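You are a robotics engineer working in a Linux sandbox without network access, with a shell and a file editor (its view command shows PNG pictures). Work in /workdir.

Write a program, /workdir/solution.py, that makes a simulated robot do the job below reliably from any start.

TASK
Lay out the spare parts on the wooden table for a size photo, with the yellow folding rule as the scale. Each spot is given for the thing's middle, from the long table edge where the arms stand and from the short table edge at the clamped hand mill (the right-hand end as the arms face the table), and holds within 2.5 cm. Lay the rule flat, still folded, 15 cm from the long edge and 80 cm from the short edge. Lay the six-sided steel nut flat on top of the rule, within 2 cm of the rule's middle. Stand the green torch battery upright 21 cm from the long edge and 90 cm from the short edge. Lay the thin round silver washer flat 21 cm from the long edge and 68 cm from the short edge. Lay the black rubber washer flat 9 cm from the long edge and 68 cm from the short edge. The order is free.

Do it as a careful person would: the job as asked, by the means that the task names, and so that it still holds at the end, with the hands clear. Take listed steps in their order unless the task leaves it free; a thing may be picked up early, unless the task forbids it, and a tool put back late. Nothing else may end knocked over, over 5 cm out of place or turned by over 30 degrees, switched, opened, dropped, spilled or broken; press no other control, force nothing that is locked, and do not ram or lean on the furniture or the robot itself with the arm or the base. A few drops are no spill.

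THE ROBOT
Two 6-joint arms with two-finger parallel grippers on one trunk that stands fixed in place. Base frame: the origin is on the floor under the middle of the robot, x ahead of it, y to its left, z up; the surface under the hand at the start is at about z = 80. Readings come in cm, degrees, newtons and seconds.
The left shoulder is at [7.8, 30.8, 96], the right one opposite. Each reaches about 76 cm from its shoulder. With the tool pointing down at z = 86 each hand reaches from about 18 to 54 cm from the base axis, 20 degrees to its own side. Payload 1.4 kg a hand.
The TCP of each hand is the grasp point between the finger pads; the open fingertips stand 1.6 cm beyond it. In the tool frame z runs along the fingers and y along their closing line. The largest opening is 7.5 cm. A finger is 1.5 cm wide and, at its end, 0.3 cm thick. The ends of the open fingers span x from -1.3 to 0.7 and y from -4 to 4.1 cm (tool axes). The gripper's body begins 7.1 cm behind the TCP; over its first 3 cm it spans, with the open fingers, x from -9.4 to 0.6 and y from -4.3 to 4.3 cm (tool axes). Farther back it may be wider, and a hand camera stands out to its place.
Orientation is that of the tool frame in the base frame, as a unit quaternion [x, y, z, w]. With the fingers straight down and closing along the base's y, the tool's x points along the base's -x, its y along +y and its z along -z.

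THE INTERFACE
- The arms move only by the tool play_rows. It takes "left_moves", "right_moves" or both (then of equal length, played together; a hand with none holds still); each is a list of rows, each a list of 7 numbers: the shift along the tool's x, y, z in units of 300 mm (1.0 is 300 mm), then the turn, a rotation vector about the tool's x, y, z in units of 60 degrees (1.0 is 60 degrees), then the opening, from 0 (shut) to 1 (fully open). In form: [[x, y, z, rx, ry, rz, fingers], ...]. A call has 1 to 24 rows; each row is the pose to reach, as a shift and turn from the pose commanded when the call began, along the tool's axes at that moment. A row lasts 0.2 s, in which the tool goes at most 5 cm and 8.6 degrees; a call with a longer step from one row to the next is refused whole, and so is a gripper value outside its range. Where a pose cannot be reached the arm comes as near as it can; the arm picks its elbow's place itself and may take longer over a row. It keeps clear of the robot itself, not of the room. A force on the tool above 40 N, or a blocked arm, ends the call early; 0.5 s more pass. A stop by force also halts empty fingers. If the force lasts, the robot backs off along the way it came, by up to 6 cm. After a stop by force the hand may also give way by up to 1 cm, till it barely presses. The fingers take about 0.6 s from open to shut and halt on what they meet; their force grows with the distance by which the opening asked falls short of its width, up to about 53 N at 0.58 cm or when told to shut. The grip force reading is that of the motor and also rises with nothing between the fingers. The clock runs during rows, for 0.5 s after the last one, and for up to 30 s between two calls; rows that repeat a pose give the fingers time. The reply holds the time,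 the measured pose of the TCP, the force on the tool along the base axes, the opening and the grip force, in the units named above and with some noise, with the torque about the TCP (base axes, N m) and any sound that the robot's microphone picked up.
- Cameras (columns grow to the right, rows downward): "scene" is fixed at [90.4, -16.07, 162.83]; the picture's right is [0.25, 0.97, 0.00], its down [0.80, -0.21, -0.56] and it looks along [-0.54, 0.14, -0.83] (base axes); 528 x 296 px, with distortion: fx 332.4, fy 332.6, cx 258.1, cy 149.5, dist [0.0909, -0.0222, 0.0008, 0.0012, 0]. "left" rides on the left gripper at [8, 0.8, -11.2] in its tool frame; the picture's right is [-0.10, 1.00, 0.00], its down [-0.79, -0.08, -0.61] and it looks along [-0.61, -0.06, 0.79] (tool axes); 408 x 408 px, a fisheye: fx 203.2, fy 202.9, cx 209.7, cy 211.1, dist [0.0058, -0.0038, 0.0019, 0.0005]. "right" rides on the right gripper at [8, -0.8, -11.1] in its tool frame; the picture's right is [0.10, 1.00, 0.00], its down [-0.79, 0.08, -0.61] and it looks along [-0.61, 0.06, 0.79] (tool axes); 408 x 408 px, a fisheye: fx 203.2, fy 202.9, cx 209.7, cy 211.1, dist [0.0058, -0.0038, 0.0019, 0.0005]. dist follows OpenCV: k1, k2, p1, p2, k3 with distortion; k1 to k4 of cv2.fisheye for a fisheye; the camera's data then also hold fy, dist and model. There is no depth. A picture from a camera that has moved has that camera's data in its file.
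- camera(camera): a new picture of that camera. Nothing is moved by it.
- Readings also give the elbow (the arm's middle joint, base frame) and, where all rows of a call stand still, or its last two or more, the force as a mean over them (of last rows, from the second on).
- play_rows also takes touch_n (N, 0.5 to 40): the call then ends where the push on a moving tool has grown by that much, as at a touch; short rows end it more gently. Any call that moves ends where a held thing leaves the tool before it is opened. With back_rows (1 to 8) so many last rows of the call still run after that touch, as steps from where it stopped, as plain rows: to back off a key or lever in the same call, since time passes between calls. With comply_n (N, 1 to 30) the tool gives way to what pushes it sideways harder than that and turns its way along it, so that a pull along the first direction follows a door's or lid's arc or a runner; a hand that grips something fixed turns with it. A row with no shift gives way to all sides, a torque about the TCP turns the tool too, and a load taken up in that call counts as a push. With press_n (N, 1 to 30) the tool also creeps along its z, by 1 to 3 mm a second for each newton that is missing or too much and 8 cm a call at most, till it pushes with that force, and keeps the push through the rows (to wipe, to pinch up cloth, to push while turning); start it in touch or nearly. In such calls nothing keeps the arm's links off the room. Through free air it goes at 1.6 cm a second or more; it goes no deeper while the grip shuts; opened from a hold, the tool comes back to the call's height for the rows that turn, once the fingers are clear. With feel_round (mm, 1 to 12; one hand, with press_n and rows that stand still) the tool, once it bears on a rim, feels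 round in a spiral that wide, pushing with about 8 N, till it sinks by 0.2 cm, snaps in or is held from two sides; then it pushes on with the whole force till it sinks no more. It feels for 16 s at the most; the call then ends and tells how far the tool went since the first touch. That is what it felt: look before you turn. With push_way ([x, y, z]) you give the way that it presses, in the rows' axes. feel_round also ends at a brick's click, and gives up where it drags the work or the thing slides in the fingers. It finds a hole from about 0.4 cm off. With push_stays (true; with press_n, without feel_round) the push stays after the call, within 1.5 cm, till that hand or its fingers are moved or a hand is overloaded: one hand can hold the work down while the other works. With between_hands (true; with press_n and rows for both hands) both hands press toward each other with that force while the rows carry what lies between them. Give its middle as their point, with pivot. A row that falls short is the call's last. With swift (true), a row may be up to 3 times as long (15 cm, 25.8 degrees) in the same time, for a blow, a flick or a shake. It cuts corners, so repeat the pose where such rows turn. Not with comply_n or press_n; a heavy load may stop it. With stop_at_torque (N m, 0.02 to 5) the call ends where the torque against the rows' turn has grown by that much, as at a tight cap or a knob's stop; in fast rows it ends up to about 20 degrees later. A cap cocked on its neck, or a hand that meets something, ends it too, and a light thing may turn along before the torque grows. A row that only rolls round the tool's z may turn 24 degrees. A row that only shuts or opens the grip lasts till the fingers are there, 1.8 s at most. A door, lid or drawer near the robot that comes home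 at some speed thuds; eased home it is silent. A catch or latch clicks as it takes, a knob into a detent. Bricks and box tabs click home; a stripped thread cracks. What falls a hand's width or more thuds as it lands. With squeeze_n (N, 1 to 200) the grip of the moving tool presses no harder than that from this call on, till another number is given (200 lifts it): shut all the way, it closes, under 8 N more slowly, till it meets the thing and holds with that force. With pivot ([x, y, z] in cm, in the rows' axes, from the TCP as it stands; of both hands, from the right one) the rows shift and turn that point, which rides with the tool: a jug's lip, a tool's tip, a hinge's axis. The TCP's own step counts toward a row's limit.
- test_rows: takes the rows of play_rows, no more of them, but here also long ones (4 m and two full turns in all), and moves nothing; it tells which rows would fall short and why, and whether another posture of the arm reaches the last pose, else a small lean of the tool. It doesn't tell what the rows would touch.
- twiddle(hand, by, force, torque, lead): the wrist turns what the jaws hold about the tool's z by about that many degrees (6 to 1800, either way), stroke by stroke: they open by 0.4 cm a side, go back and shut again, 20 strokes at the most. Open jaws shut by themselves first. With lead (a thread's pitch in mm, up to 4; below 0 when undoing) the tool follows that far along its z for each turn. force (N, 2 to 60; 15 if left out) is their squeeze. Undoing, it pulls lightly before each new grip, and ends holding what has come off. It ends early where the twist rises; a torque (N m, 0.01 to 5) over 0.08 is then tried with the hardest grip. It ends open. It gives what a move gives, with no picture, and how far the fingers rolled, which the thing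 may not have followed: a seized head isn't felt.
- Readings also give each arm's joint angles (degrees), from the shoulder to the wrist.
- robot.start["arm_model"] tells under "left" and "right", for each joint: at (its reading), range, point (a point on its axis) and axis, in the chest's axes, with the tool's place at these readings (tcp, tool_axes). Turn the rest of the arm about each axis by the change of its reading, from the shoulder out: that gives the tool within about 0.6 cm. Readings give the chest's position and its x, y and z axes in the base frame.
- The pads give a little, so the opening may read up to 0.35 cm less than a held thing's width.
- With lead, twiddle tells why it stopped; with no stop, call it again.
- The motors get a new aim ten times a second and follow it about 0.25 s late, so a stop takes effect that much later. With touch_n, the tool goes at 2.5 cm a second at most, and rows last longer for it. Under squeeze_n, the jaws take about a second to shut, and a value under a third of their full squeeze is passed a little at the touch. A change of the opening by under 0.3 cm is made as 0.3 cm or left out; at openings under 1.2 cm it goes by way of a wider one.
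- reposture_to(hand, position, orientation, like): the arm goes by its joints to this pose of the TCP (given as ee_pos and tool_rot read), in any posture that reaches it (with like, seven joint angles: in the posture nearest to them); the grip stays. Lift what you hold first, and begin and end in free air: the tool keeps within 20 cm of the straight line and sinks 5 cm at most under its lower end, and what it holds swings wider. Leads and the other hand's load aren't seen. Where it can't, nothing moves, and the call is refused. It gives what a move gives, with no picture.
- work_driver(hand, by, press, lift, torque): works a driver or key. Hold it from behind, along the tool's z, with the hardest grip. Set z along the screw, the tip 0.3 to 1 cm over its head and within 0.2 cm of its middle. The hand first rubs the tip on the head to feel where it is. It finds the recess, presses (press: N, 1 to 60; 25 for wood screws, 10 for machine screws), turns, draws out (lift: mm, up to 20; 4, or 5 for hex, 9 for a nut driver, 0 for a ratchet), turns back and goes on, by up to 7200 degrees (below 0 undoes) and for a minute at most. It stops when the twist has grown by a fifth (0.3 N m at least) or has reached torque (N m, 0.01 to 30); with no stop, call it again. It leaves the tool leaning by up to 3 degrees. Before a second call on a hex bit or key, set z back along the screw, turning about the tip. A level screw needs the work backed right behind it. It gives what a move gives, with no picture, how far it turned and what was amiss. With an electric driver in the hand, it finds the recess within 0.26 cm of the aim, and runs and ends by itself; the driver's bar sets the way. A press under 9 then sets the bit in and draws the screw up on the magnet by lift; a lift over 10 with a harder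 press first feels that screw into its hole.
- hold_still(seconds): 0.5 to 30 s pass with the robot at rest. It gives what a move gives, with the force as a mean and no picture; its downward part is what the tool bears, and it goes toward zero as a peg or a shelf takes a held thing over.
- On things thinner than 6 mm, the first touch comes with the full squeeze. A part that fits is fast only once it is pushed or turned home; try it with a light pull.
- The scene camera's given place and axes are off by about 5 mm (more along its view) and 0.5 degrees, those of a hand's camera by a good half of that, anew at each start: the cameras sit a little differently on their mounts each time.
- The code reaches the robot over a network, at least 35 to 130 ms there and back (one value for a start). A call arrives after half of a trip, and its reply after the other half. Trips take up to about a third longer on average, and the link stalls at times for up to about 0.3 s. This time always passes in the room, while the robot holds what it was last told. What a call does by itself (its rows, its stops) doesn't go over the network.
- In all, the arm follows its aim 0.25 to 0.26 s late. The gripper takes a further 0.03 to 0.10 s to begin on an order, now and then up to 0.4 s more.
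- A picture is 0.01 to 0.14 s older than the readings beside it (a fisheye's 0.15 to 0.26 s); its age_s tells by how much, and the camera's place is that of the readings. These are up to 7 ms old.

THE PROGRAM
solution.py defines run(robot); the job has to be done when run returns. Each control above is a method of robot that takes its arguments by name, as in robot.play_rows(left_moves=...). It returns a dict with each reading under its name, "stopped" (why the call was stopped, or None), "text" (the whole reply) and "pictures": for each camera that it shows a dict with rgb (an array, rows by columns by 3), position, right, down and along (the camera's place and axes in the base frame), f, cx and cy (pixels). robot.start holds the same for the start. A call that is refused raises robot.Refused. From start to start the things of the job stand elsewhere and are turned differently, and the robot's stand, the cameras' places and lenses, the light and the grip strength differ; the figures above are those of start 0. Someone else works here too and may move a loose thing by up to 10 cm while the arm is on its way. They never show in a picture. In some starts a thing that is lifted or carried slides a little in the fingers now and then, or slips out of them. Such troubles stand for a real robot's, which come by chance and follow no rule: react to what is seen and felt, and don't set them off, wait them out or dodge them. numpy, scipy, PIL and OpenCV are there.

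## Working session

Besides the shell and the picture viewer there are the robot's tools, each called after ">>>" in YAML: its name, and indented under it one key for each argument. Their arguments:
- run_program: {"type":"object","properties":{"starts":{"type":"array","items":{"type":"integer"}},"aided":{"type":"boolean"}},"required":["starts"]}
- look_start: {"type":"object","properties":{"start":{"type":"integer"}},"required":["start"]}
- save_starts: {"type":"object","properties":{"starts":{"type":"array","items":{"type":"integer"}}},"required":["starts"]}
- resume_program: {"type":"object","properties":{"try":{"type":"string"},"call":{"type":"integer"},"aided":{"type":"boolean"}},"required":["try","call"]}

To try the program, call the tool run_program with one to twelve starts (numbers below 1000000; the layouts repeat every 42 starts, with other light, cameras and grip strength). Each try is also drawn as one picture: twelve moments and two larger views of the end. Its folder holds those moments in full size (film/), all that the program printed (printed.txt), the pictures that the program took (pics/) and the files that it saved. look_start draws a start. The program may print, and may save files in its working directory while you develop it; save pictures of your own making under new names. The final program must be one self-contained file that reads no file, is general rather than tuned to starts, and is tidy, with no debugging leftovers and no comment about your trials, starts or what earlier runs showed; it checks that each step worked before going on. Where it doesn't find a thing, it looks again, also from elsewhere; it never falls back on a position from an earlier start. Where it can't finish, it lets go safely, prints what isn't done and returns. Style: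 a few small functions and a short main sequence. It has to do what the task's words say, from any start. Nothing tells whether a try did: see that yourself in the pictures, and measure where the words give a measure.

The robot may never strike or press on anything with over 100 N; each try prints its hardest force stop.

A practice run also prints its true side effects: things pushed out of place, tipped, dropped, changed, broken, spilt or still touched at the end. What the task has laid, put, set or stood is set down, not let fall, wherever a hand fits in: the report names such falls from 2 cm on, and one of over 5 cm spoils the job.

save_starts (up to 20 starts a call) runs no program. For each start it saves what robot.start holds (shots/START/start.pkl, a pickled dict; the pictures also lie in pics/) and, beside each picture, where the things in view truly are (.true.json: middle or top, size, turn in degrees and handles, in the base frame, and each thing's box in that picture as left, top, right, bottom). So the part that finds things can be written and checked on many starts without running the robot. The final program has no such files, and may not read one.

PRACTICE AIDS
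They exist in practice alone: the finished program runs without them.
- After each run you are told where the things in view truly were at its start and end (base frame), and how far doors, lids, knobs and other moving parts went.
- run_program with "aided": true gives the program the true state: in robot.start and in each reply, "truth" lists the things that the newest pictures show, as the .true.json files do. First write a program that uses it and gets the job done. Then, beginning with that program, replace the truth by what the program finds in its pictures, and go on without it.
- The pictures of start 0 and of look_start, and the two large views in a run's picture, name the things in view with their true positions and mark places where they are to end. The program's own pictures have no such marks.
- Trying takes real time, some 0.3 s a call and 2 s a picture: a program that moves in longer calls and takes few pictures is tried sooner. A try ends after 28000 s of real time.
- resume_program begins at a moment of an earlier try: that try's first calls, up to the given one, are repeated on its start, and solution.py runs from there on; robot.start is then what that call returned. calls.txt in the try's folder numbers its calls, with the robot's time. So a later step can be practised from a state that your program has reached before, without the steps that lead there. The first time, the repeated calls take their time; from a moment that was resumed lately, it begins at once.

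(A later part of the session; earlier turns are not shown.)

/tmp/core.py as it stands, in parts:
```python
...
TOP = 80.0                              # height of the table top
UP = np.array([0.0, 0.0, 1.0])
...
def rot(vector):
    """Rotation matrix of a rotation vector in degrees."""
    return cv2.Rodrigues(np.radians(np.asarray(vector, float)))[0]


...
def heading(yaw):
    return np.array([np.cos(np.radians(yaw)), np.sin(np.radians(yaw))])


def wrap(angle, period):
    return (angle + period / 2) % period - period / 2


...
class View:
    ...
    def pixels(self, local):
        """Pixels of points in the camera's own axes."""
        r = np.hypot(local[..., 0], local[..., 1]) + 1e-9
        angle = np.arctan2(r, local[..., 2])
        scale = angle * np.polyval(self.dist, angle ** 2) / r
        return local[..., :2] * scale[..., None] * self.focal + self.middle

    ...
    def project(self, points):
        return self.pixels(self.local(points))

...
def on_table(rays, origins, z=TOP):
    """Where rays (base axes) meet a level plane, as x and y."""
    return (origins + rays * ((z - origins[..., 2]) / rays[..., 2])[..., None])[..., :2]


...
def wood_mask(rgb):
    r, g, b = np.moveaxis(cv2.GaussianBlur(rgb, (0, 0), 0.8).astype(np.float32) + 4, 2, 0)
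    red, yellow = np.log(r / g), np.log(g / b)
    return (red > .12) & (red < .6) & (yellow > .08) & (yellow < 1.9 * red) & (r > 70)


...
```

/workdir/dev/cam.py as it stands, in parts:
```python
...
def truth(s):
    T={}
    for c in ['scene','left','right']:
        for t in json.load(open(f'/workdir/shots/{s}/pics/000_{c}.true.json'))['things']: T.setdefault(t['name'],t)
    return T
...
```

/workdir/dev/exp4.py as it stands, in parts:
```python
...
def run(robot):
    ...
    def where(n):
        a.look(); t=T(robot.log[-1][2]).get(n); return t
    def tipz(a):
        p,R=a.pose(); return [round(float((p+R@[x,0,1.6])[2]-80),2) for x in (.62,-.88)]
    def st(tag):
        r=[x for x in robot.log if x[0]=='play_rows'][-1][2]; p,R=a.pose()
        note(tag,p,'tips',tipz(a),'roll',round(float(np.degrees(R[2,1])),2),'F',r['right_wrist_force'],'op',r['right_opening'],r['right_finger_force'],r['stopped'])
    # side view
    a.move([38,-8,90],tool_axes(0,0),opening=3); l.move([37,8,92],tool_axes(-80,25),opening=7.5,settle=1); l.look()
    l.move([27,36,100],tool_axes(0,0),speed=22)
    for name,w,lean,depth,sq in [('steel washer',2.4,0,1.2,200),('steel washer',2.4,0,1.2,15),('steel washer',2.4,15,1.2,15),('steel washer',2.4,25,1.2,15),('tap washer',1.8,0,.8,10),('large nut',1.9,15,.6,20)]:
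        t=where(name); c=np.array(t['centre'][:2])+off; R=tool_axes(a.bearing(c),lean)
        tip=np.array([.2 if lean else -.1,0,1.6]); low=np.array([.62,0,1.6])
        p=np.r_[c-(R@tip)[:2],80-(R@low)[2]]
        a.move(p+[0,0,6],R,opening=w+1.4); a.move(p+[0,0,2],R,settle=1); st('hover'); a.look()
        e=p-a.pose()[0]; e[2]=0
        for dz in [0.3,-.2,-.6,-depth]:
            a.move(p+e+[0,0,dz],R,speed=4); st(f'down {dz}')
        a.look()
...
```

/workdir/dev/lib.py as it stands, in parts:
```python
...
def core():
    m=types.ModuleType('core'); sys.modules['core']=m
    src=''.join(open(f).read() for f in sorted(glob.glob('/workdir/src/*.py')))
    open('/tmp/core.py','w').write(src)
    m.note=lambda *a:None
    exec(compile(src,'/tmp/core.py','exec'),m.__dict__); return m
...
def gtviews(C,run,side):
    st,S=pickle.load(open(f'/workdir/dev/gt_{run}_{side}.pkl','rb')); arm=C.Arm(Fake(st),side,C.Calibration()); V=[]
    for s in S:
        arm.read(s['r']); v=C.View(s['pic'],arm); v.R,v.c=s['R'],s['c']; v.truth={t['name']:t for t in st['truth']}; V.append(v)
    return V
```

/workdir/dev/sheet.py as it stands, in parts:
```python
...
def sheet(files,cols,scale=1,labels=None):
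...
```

View /workdir/v/a.png

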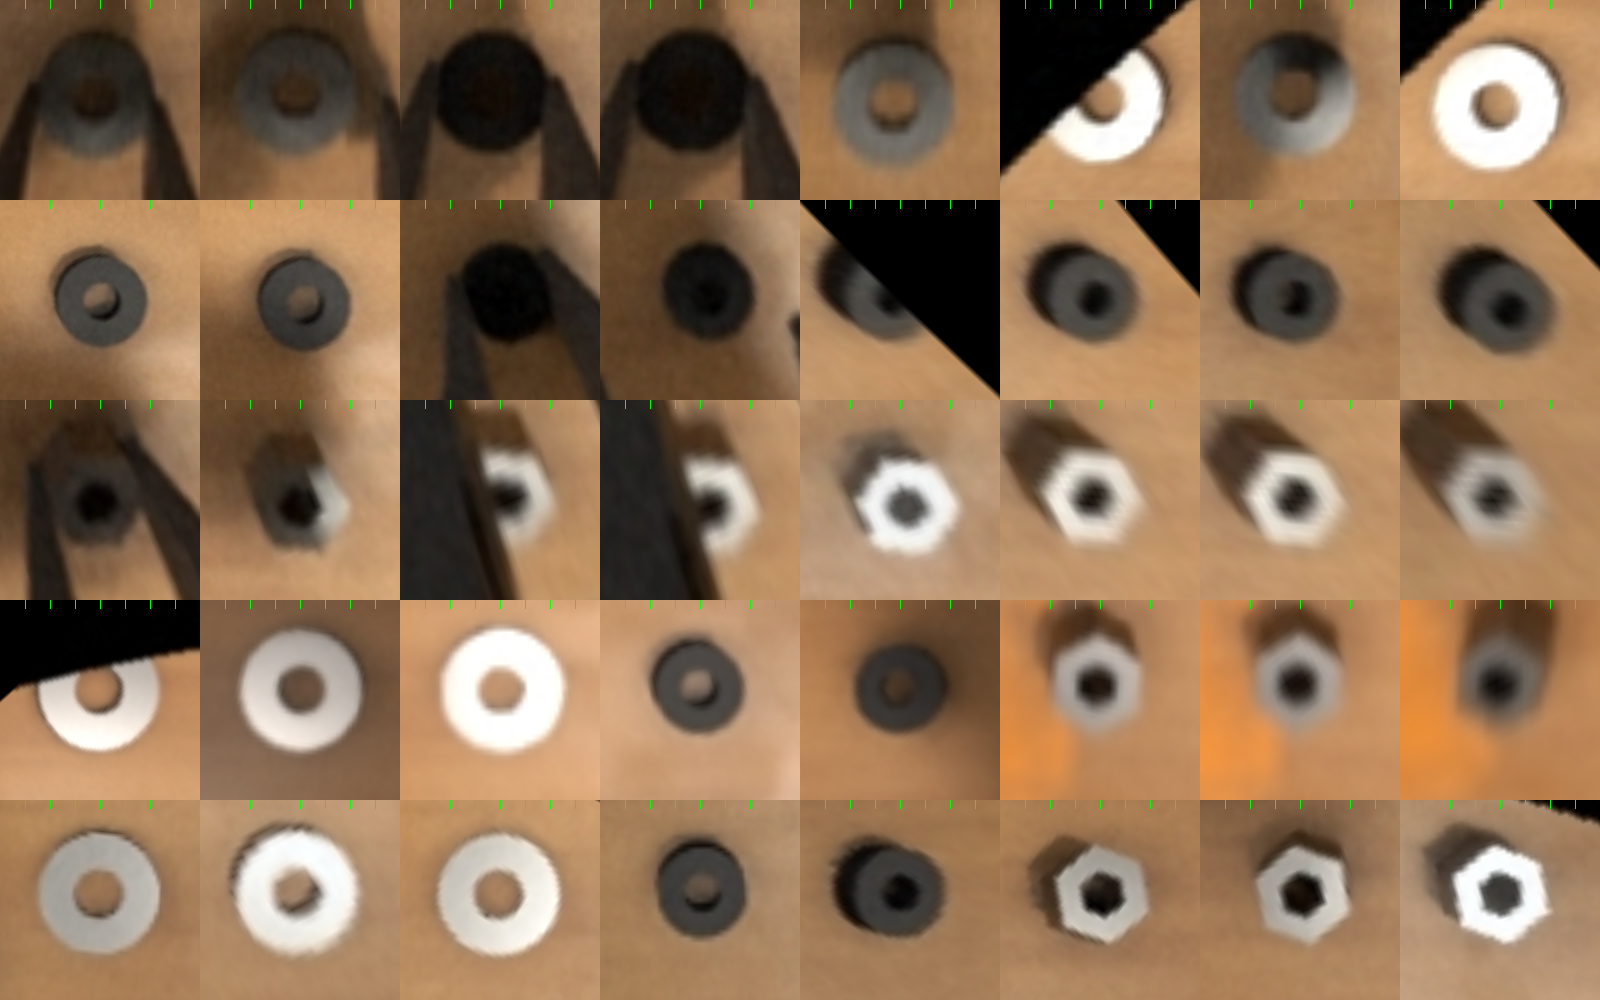

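```bash
cd /workdir/dev; python3 - <<'E'
from lib import *; from sheet import *
import cv2
C=core(); ims=[]
for run in ['004_start0','004_start4','004_start8']:
    G=gtviews(C,run,'left'); n='torch battery'
    W=[v for v in G if 25<v.project(v.truth[n]['centre'])[1]<200 and 20<v.project(v.truth[n]['centre'])[0]<390]; W.sort(key=lambda v:np.linalg.norm(v.c-v.truth[n]['centre']))
    for v in (W+W)[:4]:
        u=v.project(v.truth[n]['centre']); o=cv2.getRectSubPix(v.rgb,(100,100),tuple(u))[...,::-1]; o=cv2.resize(o,None,fx=3,fy=3,interpolation=cv2.INTER_CUBIC)
        ims.append(o)
    n='folding rule'; v=min(G,key=lambda v:np.linalg.norm(v.c-v.truth[n]['centre'])); u=v.project(v.truth[n]['centre'])
    ims.append(cv2.resize(cv2.getRectSubPix(v.rgb,(150,150),tuple(u))[...,::-1],None,fx=2,fy=2,interpolation=cv2.INTER_CUBIC))
cv2.imwrite('../v/a.png',sheet(ims,5))
E
```

```text
(no output)
```

View /workdir/v/a.png

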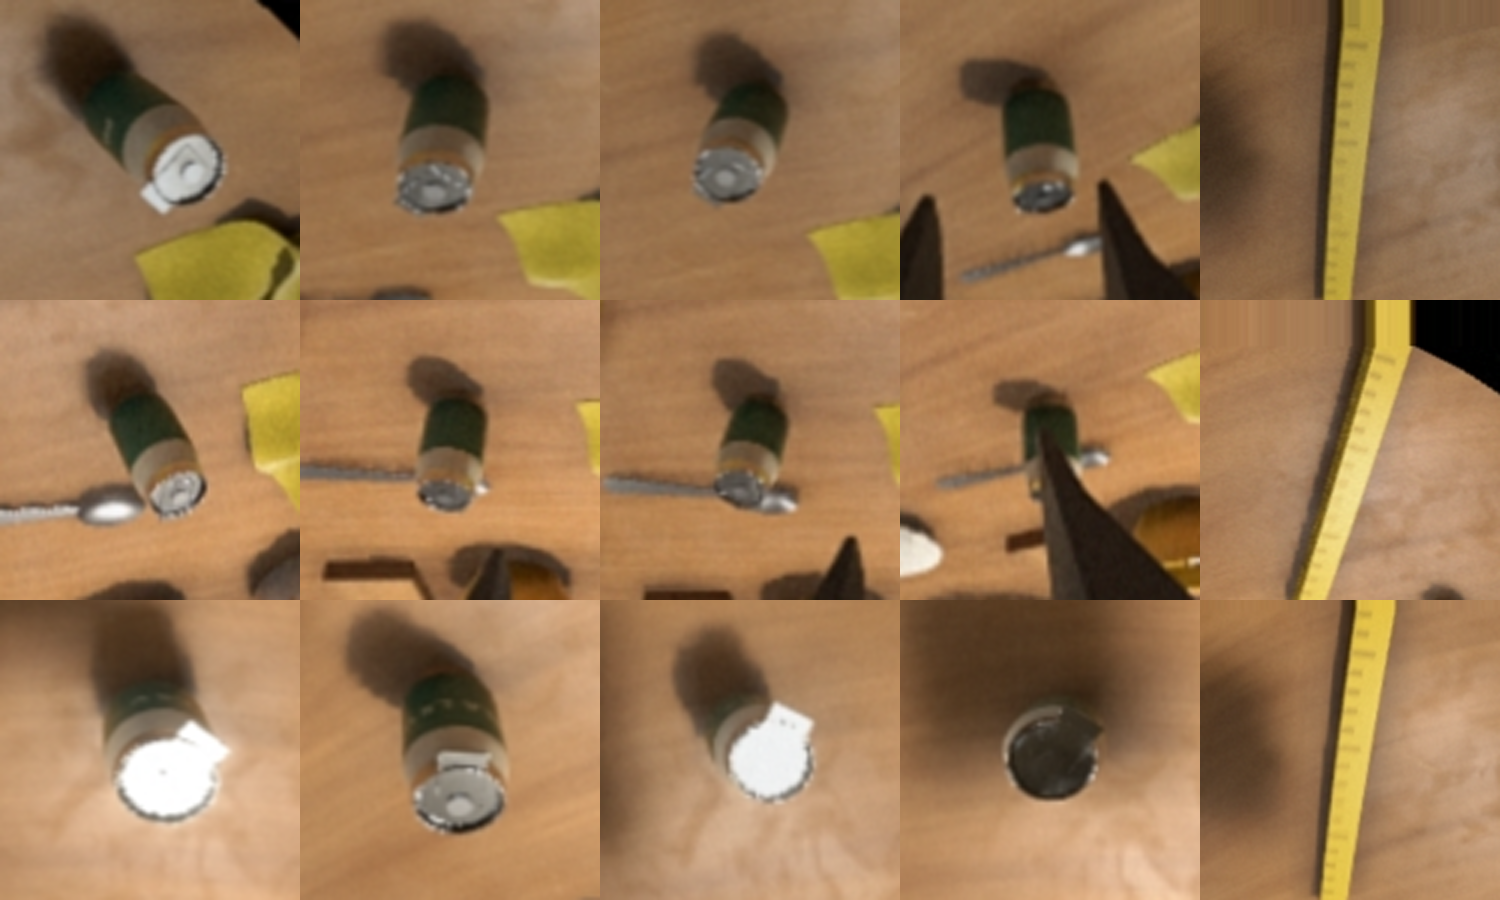

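```bash
cd /workdir; cat > src/40_see.py <<'E'

# ---------------------------------------------------------------- seeing the things

@dataclass(frozen=True)
class Kind:
    """What a thing looks like, how it is handled and where it goes."""
    name: str
    colour: str             # the key of its tint in Sight.tints
    width: float            # across the fingers
    height: float
    spot: tuple             # from the long edge, from the short edge
    tips: float = 0.0       # height of the fingertips while they hold it
    squeeze: float = 20.0
    length: float = 0.0     # of the straight part, if it is long
    hole: float = 0.0
    period: float = 0.0     # the turn after which it looks the same; 0 if round


RULE = Kind("folding rule", "yellow", 1.6, 1.65, (15, 80), 0.1, 40, length=22, period=180)
NUT = Kind("steel nut", "grey", 1.7, 0.8, (15, 80), 0.15, 30, hole=0.88, period=60)
BATTERY = Kind("battery", "green", 3.2, 6.1, (21, 90), 2.2, 40)
STEEL = Kind("silver washer", "grey", 2.4, 0.25, (21, 68), 0.0, 25, hole=1.0)
RUBBER = Kind("rubber washer", "grey", 1.8, 0.4, (9, 68), 0.0, 12, hole=0.72)
KINDS = (RUBBER, STEEL, RULE, BATTERY, NUT)
RINGS = (RUBBER, STEEL, NUT)
GREEN_BAND = (0.45, 3.6)                # where the battery is green
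WOOD = np.array([200.0, 145.0, 100.0])  # pictures are balanced so that the table has this colour
FINGER = np.array([[.7, 0, 1.7], [.7, .4, 1.7], [-.9, 0, 1.7], [.7, 1.3, -3], [.7, 3, -7],
                   [.7, 0, -7], [-8, 0, -7], [-8, 3, -7]])


@dataclass
class Place:
    """Where a thing was seen: the middle of its underside, its turn, and how well it fitted."""
    xy: np.ndarray
    yaw: float = 0.0
    z: float = TOP
    score: float = 0.0


def polygon(corners, count):
    """Points along the sides of a polygon, short of its corners, and their outward normals."""
    share = np.linspace(.15, .85, count)[:, None]
    sides = [(a, b - a) for a, b in zip(corners, np.roll(corners, -1, 0))]
    return (np.concatenate([a + share * d for a, d in sides]),
            np.concatenate([[np.array([d[1], -d[0]]) / np.hypot(*d)] * count for _, d in sides]))


def footprint(kind, width):
    """A thing's outline from above at yaw 0, where two of the nut's flats face along y."""
    if kind.length:
        return polygon(np.array([[1, -1], [1, 1], [-1, 1], [-1, -1]]) * [kind.length, width] / 2, 9)
    if kind.period:
        return polygon(heading(np.arange(0, 360, 60)).T * width / np.sqrt(3), 4)
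    normals = heading(np.arange(0, 360, 15)).T
    return normals * width / 2, normals


def edges_of(kind, place, eye):
    """Points on the thing's edges that show from the eye, and the edges' directions there."""
    turn, middle = rot([0, 0, place.yaw]), np.r_[place.xy, place.z]

    def rim(width, z):
        points, normals = (np.c_[a, np.zeros(len(a))] @ turn.T for a in footprint(kind, width))
        points = points + middle + z * UP
        facing = np.sum(normals * (eye - points), 1) / np.linalg.norm(eye - points, axis=1)
        return points, np.cross(UP, normals), facing

    if kind is BATTERY:
        rims = [(p[f > .1], d[f > .1]) for p, d, f in (rim(kind.width, z) for z in GREEN_BAND)]
        aside = np.cross(UP, eye - middle)
        aside *= kind.width / 2 / np.linalg.norm(aside)
        heights = np.linspace(*GREEN_BAND, 9)[1:-1, None] * UP
        rims += [(middle + heights + s * aside, [UP] * len(heights)) for s in (-1, 1)]
    else:
        (top, along, facing), (foot, _, _) = rim(kind.width, kind.height), rim(kind.width, 0)
        if kind is RULE:
            rims = [(np.where(facing[:, None] > 0, foot, top), along)]
        else:
            rims = [(top, along), (foot[facing > .1][::2], along[facing > .1][::2]),
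                    tuple(a[::2] for a in rim(kind.hole, kind.height)[:2])]
    return tuple(np.concatenate(part) for part in zip(*rims))


class Sight:
    """Finds the things in one picture."""

    def __init__(self, view):
        self.view, self.clear = view, self.clear_part(view)
        rgb = cv2.GaussianBlur(view.rgb.astype(np.float32), (0, 0), 0.6)
        wood = wood_mask(view.rgb) & self.clear
        gain = WOOD / np.median(rgb[wood], 0) if wood.sum() > 500 else np.ones(3)
        logs = np.log(rgb * gain + 12).astype(np.float32)
        r, g, b = np.moveaxis(logs, 2, 0)
        self.shade = g - np.log(WOOD[1] + 12)
        self.tints = {"yellow": np.clip(3 * g - 2 * r - b + .25, 0, 1) * (r > g - .05),
                      "green": np.clip((g - r + .15) / .3, 0, 1) * (g - b < .8),
                      "grey": np.clip((.55 - r + b) / .4, 0, 1)}
        self.features = {**{key: tint[..., None] for key, tint in self.tints.items()},
                         "grey": np.dstack([g / .8, (r - b) / .4])}

    @staticmethod
    def clear_part(view):
        """The part of the picture that is inside the lens's circle and not hidden by the hand."""
        def seen(points):
            local = (view.tcp0 + np.asarray(points) @ view.tool0.T - view.c0) @ view.R0
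            return view.pixels(local).round().astype(np.int32)

        mask = np.zeros(view.rgb.shape[:2], np.uint8)
        cv2.circle(mask, tuple(view.middle.round().astype(int).tolist()), 213, 1, -1)
        mask[275:] = 0
        for sign in (-1, 1):
            hull = cv2.convexHull(seen((FINGER + [0, view.opening / 2, 0]) * [1, sign, 1]))
            cv2.fillConvexPoly(mask, hull, 0)
        return cv2.erode(mask, np.ones((7, 7)), borderValue=0) > 0

    def sample(self, image, uv):
        flat = uv.reshape(-1, uv.shape[-2], 2).astype(np.float32)
        values = cv2.remap(image.astype(np.float32, copy=False), flat, None, cv2.INTER_LINEAR)
        return values.reshape(*uv.shape[:-1], -1)

    def shows(self, points):
        return self.sample(self.clear, self.view.project(np.atleast_2d(points)))[..., 0] > .5

    def scores(self, kind, place, shifts):
        """How well the thing's edges fit the picture at each of these shifts of a place."""
        points, along = edges_of(kind, place, self.view.c)
        tangent = self.view.project(points + .01 * along) - self.view.project(points)
        normal = tangent[:, ::-1] * [1, -1] / np.linalg.norm(tangent, axis=1, keepdims=True)
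        uv = self.view.project(points + np.c_[shifts, np.zeros(len(shifts))][:, None])
        feature = self.features[kind.colour]
        step = self.sample(feature, uv + 1.3 * normal) - self.sample(feature, uv - 1.3 * normal)
        clear = self.sample(self.clear, uv)[..., 0]
        strength = np.tanh(1.5 * np.linalg.norm(step, axis=-1))
        return (strength * clear).sum(1) / np.maximum(clear.sum(1), .6 * len(points))

    def fit(self, kind, guess, reach=0.8):
        """The best-fitting place near a guess."""
        best = Place(np.array(guess.xy, float), guess.yaw, guess.z, -1.0)
        turns = {RULE: np.arange(-4, 4.1, 1), NUT: np.arange(-30, 30, 10)}.get(kind, [0])
        for step, count, scale in ((.1, int(reach / .1), 1), (.03, 4, .25)):
            ticks = np.arange(-count, count + 1) * step
            shifts = np.dstack(np.meshgrid(ticks, ticks)).reshape(-1, 2)
            around = best
            for turn in turns:
                trial = Place(around.xy, around.yaw + turn * scale, guess.z)
                scores = self.scores(kind, trial, shifts)
                if scores.max() > best.score:
                    best = Place(trial.xy + shifts[scores.argmax()], trial.yaw, guess.z, scores.max())
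        return best

    def blobs(self, colour, z):
        """For each patch of this colour, its pixels cast onto the level z (x, y)."""
        labels = ndimage.label((self.tints[colour] > .5) & self.clear)[0]
        for number, box in enumerate(ndimage.find_objects(labels), 1):
            cells = np.argwhere(labels[box] == number) + [box[0].start, box[1].start]
            rays = self.view.rays(cells[:, ::-1].astype(float)) @ self.view.R.T
            if 12 <= len(cells) < 9000 and rays[:, 2].max() < -.3:
                yield on_table(rays, self.view.c, z)

    def rings(self, zone, z=TOP):
        """For each small grey patch in the zone, the fit of each of the three rings."""
        for points in self.blobs("grey", z + .4):
            middle = points.mean(0)
            if zone(middle) and .35 < np.linalg.norm(points - middle, axis=1).max() < 2.4:
                yield {kind: self.fit(kind, Place(middle, 0, z), .7) for kind in RINGS}

    def rules(self, zone):
        for points in self.blobs("yellow", TOP + 1):
            middle = points.mean(0)
            axes = np.linalg.eigh(np.cov(points.T))[1]
            (left, back), (right, front) = np.percentile((points - middle) @ axes, [.5, 99.5], 0)
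            if zone(middle) and right - left < 5.5 and 9 < front - back < RULE.length + 4:
                yaw = np.degrees(np.arctan2(axes[1, 1], axes[0, 1]))
                ends = (back + RULE.length / 2, front - RULE.length / 2)
                yield max((self.fit(RULE, Place(middle + axes[:, 1] * end, yaw), 1.2) for end in ends),
                          key=lambda place: place.score)

    def batteries(self, zone):
        for points in self.blobs("green", TOP + np.mean(GREEN_BAND)):
            middle = points.mean(0)
            away = (middle - self.view.c[:2]) / np.linalg.norm(middle - self.view.c[:2])
            if zone(middle) and 1 < np.linalg.norm(points - middle, axis=1).max() < 6:
                yield self.fit(BATTERY, Place(middle + 1.2 * away), 1.2)

E
cd dev; cat > t_see.py <<'E'
from lib import *; from sheet import *; import time
C=core()
NAMES={C.STEEL:'steel washer',C.RUBBER:'tap washer',C.NUT:'large nut',C.RULE:'folding rule',C.BATTERY:'torch battery'}
rows={k:[] for k in NAMES}; false=[]; ims=[]
t=time.time();n=0
for run in ['004_start0','004_start4','004_start8']:
  for side in ['right','left']:
    for v in gtviews(C,run,side):
        s=C.Sight(v); n+=1
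        zone=lambda p:30<p[0]<72 and np.linalg.norm(p-v.c[:2])<1.7*(v.c[2]-80)
        if len(ims)<4 and n%9==0: ims.append(np.where(s.clear[...,None],v.rgb,v.rgb//2+np.uint8([0,0,100]))[...,::-1].copy())
        R=list(s.rings(zone)); used=set()
        for k in C.RINGS:
            T=v.truth[NAMES[k]]; c=np.array(T['centre'])
            if not(zone(c[:2]) and s.shows(c+[[0,0,0],[1,0,0],[-1,0,0],[0,1,0],[0,-1,0]]).all()): continue
            m=[i for i,f in enumerate(R) if np.linalg.norm(f[k].xy-c[:2])<1.5]
            d=np.linalg.norm(c-v.c); tilt=np.degrees(np.arccos((v.c[2]-80)/d))
            if not m: print('miss',run,n,k.name,round(d),round(tilt)); continue
            used|=set(m); f=R[m[0]]
            rows[k].append([d,tilt,*(f[k].xy-c[:2]),C.wrap(f[k].yaw-T['yaw'],60),*[f[q].score for q in C.RINGS],s.sample(s.shade,v.project(np.c_[f[k].xy+.68*C.heading(np.arange(0,360,45)).T,np.full(8,80+k.height)])).mean()])
        for i,f in enumerate(R):
            if min(np.linalg.norm(f[C.NUT].xy-v.truth[NAMES[k]]['centre'][:2]) for k in C.RINGS)>2: false.append([*f[C.NUT].xy,*[f[q].score for q in C.RINGS]])
        for k,F in [(C.RULE,s.rules(zone)),(C.BATTERY,s.batteries(zone))]:
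            T=v.truth[NAMES[k]]; c=np.array(T['centre']); d=np.linalg.norm(c-v.c); tilt=np.degrees(np.arccos((v.c[2]-c[2])/d))
            for f in F:
                if np.linalg.norm(f.xy-c[:2])>3: print('false',k.name,f.xy,round(f.score,2)); continue
                rows[k].append([d,tilt,*(f.xy-c[:2]),C.wrap(f.yaw-T['yaw'],180),f.score])
print('per view',(time.time()-t)/n)
for k in rows:
    a=np.array(rows[k]); print(k.name,len(a)); print(np.percentile(a,[0,10,50,90,100],axis=0))
    if k in C.RINGS:
        i=C.RINGS.index(k); m=a[:,5+i]-np.delete(a[:,5:8],i,1).max(1); print(' margin',np.percentile(m,[0,10,50,90]),'wrong at',a[m<0][:,:2].round().tolist())
f=np.array(false); print(len(f)); print(f[np.argsort(-f[:,2:].max(1))][:8])
cv2.imwrite('../v/a.png',sheet(ims,4))
E
python3 t_see.py
```

```text
false battery [ 65.72 -37.94] 0.36
false battery [ 66.14 -38.15] 0.27
false battery [ 67.59 -33.49] 0.26
false battery [ 70.46 -15.61] 0.28
false battery [ 67.75 -33.35] 0.31
false battery [ 65.63 -38.18] 0.35
false battery [ 67.88 -32.57] 0.26
false battery [ 67.72 -33.26] 0.26
false battery [ 66.16 -38.25] 0.38
false battery [ 66.07 -37.85] 0.45
false battery [ 66.67 -38.38] 0.41
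false battery [ 67.53 -33.39] 0.32
false battery [ 67.66 -33.46] 0.25
false battery [ 65.99 -37.67] 0.27
false battery [ 62.67 -43.26] 0.18
false battery [ 63.25 -42.92] 0.15
false battery [ 66.54 -38.21] 0.29
false battery [ 68.02 -33.79] 0.25
false battery [ 66.24 -38.13] 0.29
false battery [ 68.05 -33.43] 0.31
false battery [ 68.13 -33.38] 0.31
false battery [ 66.6  -38.37] 0.32
false battery [ 67.52 -33.08] 0.32
false battery [65.38 -3.68] 0.12
miss 004_start0 26 steel nut 48 54
false folding rule [64.31 40.63] 0.26
false battery [32.19 84.49] 0.72
false battery [38.91 62.5 ] 0.25
false battery [38.88 57.54] 0.21
false battery [46.01 55.5 ] 0.2
miss 004_start4 39 rubber washer 37 29
false battery [ 66.5  -33.21] 0.28
false battery [ 67.97 -28.22] 0.3
false battery [ 67.8  -28.33] 0.35
false battery [ 66.18 -33.27] 0.43
false battery [ 67.98 -28.07] 0.31
false battery [ 66.43 -33.36] 0.36
miss 004_start4 52 silver washer 29 30
false battery [ 67.79 -28.26] 0.31
false battery [ 67.79 -28.25] 0.31
false battery [ 66.69 -33.43] 0.34
false battery [ 67.93 -28.04] 0.28
false battery [ 66.66 -33.4 ] 0.3
false battery [ 66.16 -33.02] 0.32
false battery [ 68.39 -28.59] 0.25
false battery [ 66.76 -33.45] 0.36
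false battery [ 68.46 -28.28] 0.22
false battery [ 66.54 -33.6 ] 0.3
false battery [ 67.78 -27.96] 0.33
false battery [ 68.42 -28.75] 0.34
false battery [ 65.24 -33.24] 0.39
false battery [30.52 87.08] 0.3
false battery [37.83 62.85] 0.18
false battery [37.5  68.95] 0.25
miss 004_start4 68 rubber washer 45 57
false battery [ 66.11 -38.07] 0.31
false battery [ 66.29 -37.95] 0.27
false battery [ 67.75 -33.44] 0.3
false battery [ 67.81 -33.55] 0.35
false battery [ 66.35 -38.23] 0.25
false battery [ 65.83 -38.32] 0.35
false battery [ 68.39 -33.89] 0.25
false battery [ 67.96 -33.23] 0.29
false battery [ 65.8  -38.17] 0.29
false battery [ 66.43 -37.85] 0.34
false battery [ 67.81 -33.57] 0.38
false battery [ 66.52 -38.3 ] 0.42
false battery [ 67.88 -33.69] 0.33
false battery [ 66.23 -38.15] 0.29
false battery [ 65.79 -37.48] 0.31
false battery [ 66.08 -34.49] 0.28
false battery [ 66.53 -38.  ] 0.29
false battery [ 66.81 -38.49] 0.35
false battery [ 67.8 -33.2] 0.3
false battery [ 68.25 -33.54] 0.33
false battery [ 65.32 -37.94] 0.27
false folding rule [64.45 41.42] 0.21
false battery [38.62 58.67] 0.25
false battery [40.19 65.81] 0.26
false folding rule [60.85 34.05] 0.26
false battery [46.28 56.57] 0.18
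false battery [48.78 63.29] 0.19
per view 0.34092141034310325
silver washer 47
[[14.35  8.09 -0.35 -0.1   5.    0.48  0.69  0.47 -0.33]
 [19.76 14.95 -0.2  -0.07  5.    0.54  0.82  0.54 -0.12]
 [28.78 39.29 -0.15 -0.03  7.    0.65  0.89  0.63  0.36]
 [39.1  54.43 -0.11  0.04  9.    0.69  0.92  0.67  0.56]
 [53.07 59.3  -0.1   0.69  9.    0.72  0.93  0.69  0.64]]
 margin [0.06 0.16 0.22 0.35] wrong at []
rubber washer 55
[[ 17.13    nan  -0.41  -0.32 -19.     0.67   0.46   0.68  -1.21]
 [ 19.63    nan  -0.29  -0.07 -19.     0.77   0.51   0.7   -1.07]
 [ 26.02    nan  -0.21   0.01   2.     0.84   0.57   0.76  -0.69]
 [ 39.26    nan  -0.15   0.52   5.     0.9    0.69   0.8   -0.61]
 [ 43.33    nan  -0.1    1.4    5.     0.94   0.82   0.83  -0.53]]
 margin [-0.02  0.03  0.07  0.12] wrong at [[30.0, 21.0], [32.0, 23.0]]
steel nut 60
[[ 15.39  11.94  -0.54  -0.17 -30.     0.79   0.5    0.74  -0.59]
 [ 21.49  23.15  -0.37  -0.1  -30.     0.85   0.68   0.8   -0.27]
 [ 29.29  42.61  -0.12   0.01  15.5    0.93   0.77   0.89   0.28]
 [ 41.34  56.85  -0.08   0.12  28.     0.95   0.82   0.92   0.52]
 [ 44.79  58.57  -0.03   0.58  28.     0.97   0.87   0.94   0.55]]
 margin [-0.07 -0.06 -0.03 -0.02] wrong at [[24.0, 44.0], [36.0, 46.0], [27.0, 57.0], [35.0, 59.0], [36.0, 58.0], [29.0, 49.0], [29.0, 43.0], [22.0, 45.0], [35.0, 54.0], [29.0, 53.0], [33.0, 57.0], [31.0, 45.0], [38.0, 54.0], [37.0, 56.0], [41.0, 37.0], [23.0, 46.0], [33.0, 40.0], [29.0, 40.0], [19.0, 22.0], [27.0, 14.0], [43.0, 57.0], [22.0, 35.0], [22.0, 32.0], [35.0, 42.0], [23.0, 25.0], [31.0, 56.0], [27.0, 46.0], [20.0, 25.0], [32.0, 49.0], [25.0, 27.0], [23.0, 36.0], [36.0, 36.0], [24.0, 31.0], [44.0, 56.0], [43.0, 51.0], [40.0, 56.0], [41.0, 35.0], [23.0, 44.0], [33.0, 36.0], [29.0, 40.0], [19.0, 20.0], [27.0, 13.0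], [15.0, 12.0], [41.0, 56.0], [23.0, 37.0], [23.0, 28.0], [34.0, 39.0], [24.0, 23.0], [20.0, 29.0], [30.0, 54.0], [27.0, 44.0], [20.0, 23.0], [33.0, 48.0], [26.0, 23.0], [24.0, 36.0], [36.0, 35.0], [24.0, 31.0], [45.0, 57.0], [44.0, 52.0], [42.0, 58.0]]
folding rule 48
[[ 21.98  16.42  -0.98  -0.62 -10.91   0.36]
 [ 27.9   27.99  -0.53  -0.01  -0.56   0.54]
 [ 32.2   45.45  -0.17   0.24  -0.08   0.59]
 [ 49.9   56.1    0.07   0.38   0.57   0.64]
 [ 52.99  58.35   0.16   0.57   1.92   0.67]]
battery 24
[[ 20.94  14.52  -0.53  -0.34 -89.     0.22]
 [ 23.87  38.86  -0.21  -0.2  -89.     0.27]
 [ 32.69  51.38   0.24   0.51 -53.     0.42]
 [ 54.69  60.12   0.73   0.96 -37.     0.47]
 [ 61.25  62.72   1.2    1.67 -37.     0.55]]
201
[[ 67.09 -27.66   0.88   0.83   0.8 ]
 [ 34.97 -18.75   0.87   0.73   0.83]
 [ 66.77 -32.98   0.85   0.79   0.8 ]
 [ 66.52  16.65   0.74   0.81   0.81]
 [ 61.62  39.45   0.64   0.67   0.8 ]
 [ 59.33  37.47   0.79   0.75   0.8 ]
 [ 65.6   18.11   0.78   0.8    0.77]
 [ 61.86  44.25   0.64   0.68   0.8 ]]/workdir/dev/t_see.py:17: RuntimeWarning: invalid value encountered in arccos
  d=np.linalg.norm(c-v.c); tilt=np.degrees(np.arccos((v.c[2]-80)/d))
```

View /workdir/v/a.png

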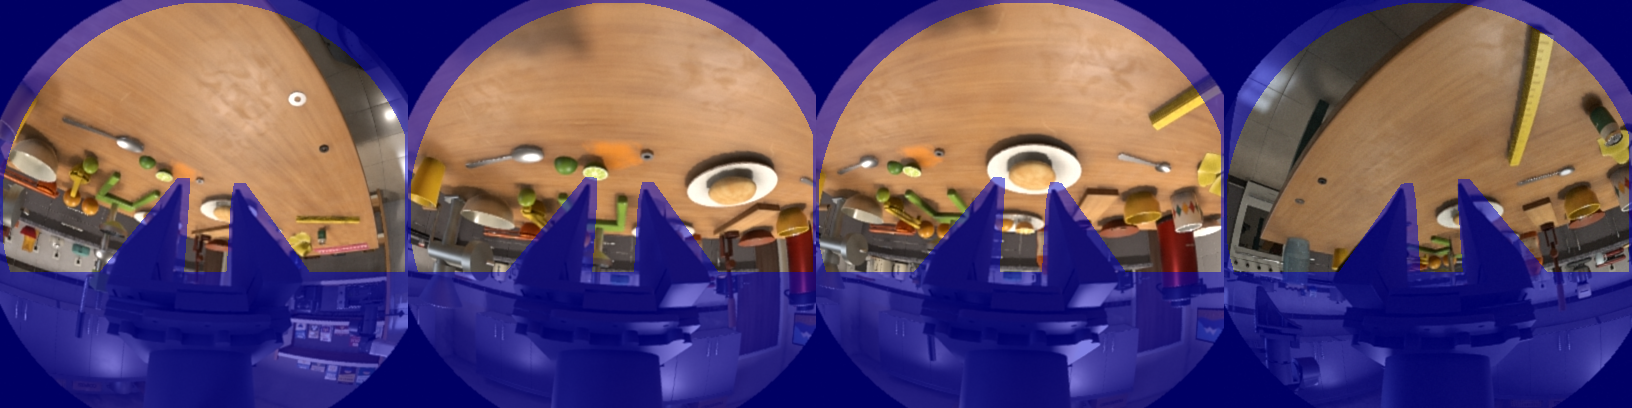

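```bash
cd /workdir/dev; python3 - <<'E'
from lib import *; from sheet import *
import cv2
C=core(); Z=np.arange(0,6.2,.3); acc=[]; rule=[]; lime=[]
def logs(v,s):
    rgb=cv2.GaussianBlur(v.rgb.astype(np.float32),(0,0),.6); w=C.wood_mask(v.rgb)&s.clear
    L=np.log(rgb*C.WOOD/np.median(rgb[w],0)+12).astype(np.float32); return np.dstack([L[...,0]-L[...,1],L[...,1]-L[...,2],L[...,1]-np.log(157)])
for run in ['004_start0','004_start4','004_start8']:
    a=[];b=[]
    for v in gtviews(C,run,'left'):
        s=C.Sight(v); F=logs(v,s); c=np.array(v.truth['torch battery']['centre']); d=(v.c-c)[:2]; 
        if np.linalg.norm(d)>10 and np.linalg.norm(d)<25 and s.shows(c).all():
            P=np.c_[np.tile(c[:2]+1.6*d/np.linalg.norm(d),(len(Z),1)),80+Z]; a.append(s.sample(F,v.project(P)))
        c=np.array(v.truth['folding rule']['centre'])
        if s.shows(c).all():
            n=np.array([.5,.866,0]); n*=np.sign(n@(v.c-c))
            b.append(s.sample(F,v.project(np.array([c+[0,0,1.55],c+.8*n+[0,0,.7],c+1.3*n,c-3*n]))).ravel())
    print(run,len(a)); print(np.median(a,0).T); print('rule top/side/shadow/wood',np.median(b,0))
    for v in gtviews(C,run,'right')[5:9]:
        s=C.Sight(v); c=np.array([66,-38+(5 if '4_start4' in run else 0),81])
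        if s.shows(c).all(): print('lime',s.sample(logs(v,s),v.project(c[None])))
E
```

```text
004_start0 6
[[ 0.25  0.14  0.04  0.02 -0.   -0.01 -0.02 -0.03 -0.04 -0.04 -0.04  0.07  0.15  0.2   0.22  0.22  0.24  0.27  0.25  0.08  0.04]
 [ 0.4   0.41  0.42  0.41  0.43  0.43  0.42  0.44  0.44  0.43  0.41  0.35  0.28  0.25  0.24  0.24  0.29  0.33  0.28  0.04  0.01]
 [-1.16 -1.16 -1.18 -1.17 -1.14 -1.11 -1.05 -1.03 -1.03 -1.   -0.96 -0.75 -0.5  -0.42 -0.32 -0.28 -0.29 -0.31 -0.16  0.12  0.16]]
rule top/side/shadow/wood [ 0.16  0.75  0.44  0.24  0.89 -0.12  0.27  0.29 -0.38  0.26  0.28  0.03]
lime [[-0.22  0.84 -0.05]]
lime [[-0.18  0.73 -0.15]]
004_start4 3
[[ 0.28  0.32  0.3   0.18 -0.04 -0.09 -0.08 -0.07 -0.06 -0.04 -0.05 -0.05 -0.04  0.08  0.18  0.23  0.25  0.26  0.29  0.32  0.26]
 [ 0.25  0.38  0.44  0.46  0.43  0.44  0.4   0.4   0.41  0.42  0.42  0.39  0.4   0.38  0.27  0.26  0.26  0.31  0.39  0.42  0.25]
 [-0.9  -1.09 -1.18 -1.25 -1.26 -1.15 -1.07 -1.04 -1.02 -1.   -0.97 -0.95 -0.96 -0.84 -0.47 -0.36 -0.37 -0.37 -0.31 -0.33 -0.29]]
rule top/side/shadow/wood [ 0.15  0.69  0.41  0.24  0.87 -0.32  0.28  0.24 -0.29  0.26  0.27  0.07]
lime [[-0.22  0.9  -0.13]]
lime [[-0.2   0.9  -0.22]]
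lime [[-0.17  0.77 -0.26]]
004_start8 3
[[ 0.29  0.3   0.27  0.19 -0.02 -0.04 -0.14 -0.18 -0.16 -0.16 -0.16 -0.17 -0.19 -0.15  0.03  0.14  0.15  0.13  0.15  0.2   0.26]
 [ 0.29  0.34  0.39  0.35  0.32  0.29  0.27  0.26  0.28  0.29  0.29  0.28  0.3   0.28  0.23  0.15  0.14  0.13  0.14  0.19  0.26]
 [-0.77 -0.87 -1.   -1.01 -1.06 -1.04 -0.94 -0.86 -0.74 -0.8  -0.79 -0.78 -0.77 -0.67 -0.47 -0.13 -0.1  -0.07  0.01 -0.07 -0.18]]
rule top/side/shadow/wood [ 0.15  0.72  0.42  0.25  0.82 -0.28  0.3   0.28 -0.32  0.27  0.28  0.06]
lime [[-0.21  0.85 -0.05]]
lime [[-0.17  0.78 -0.22]]
```

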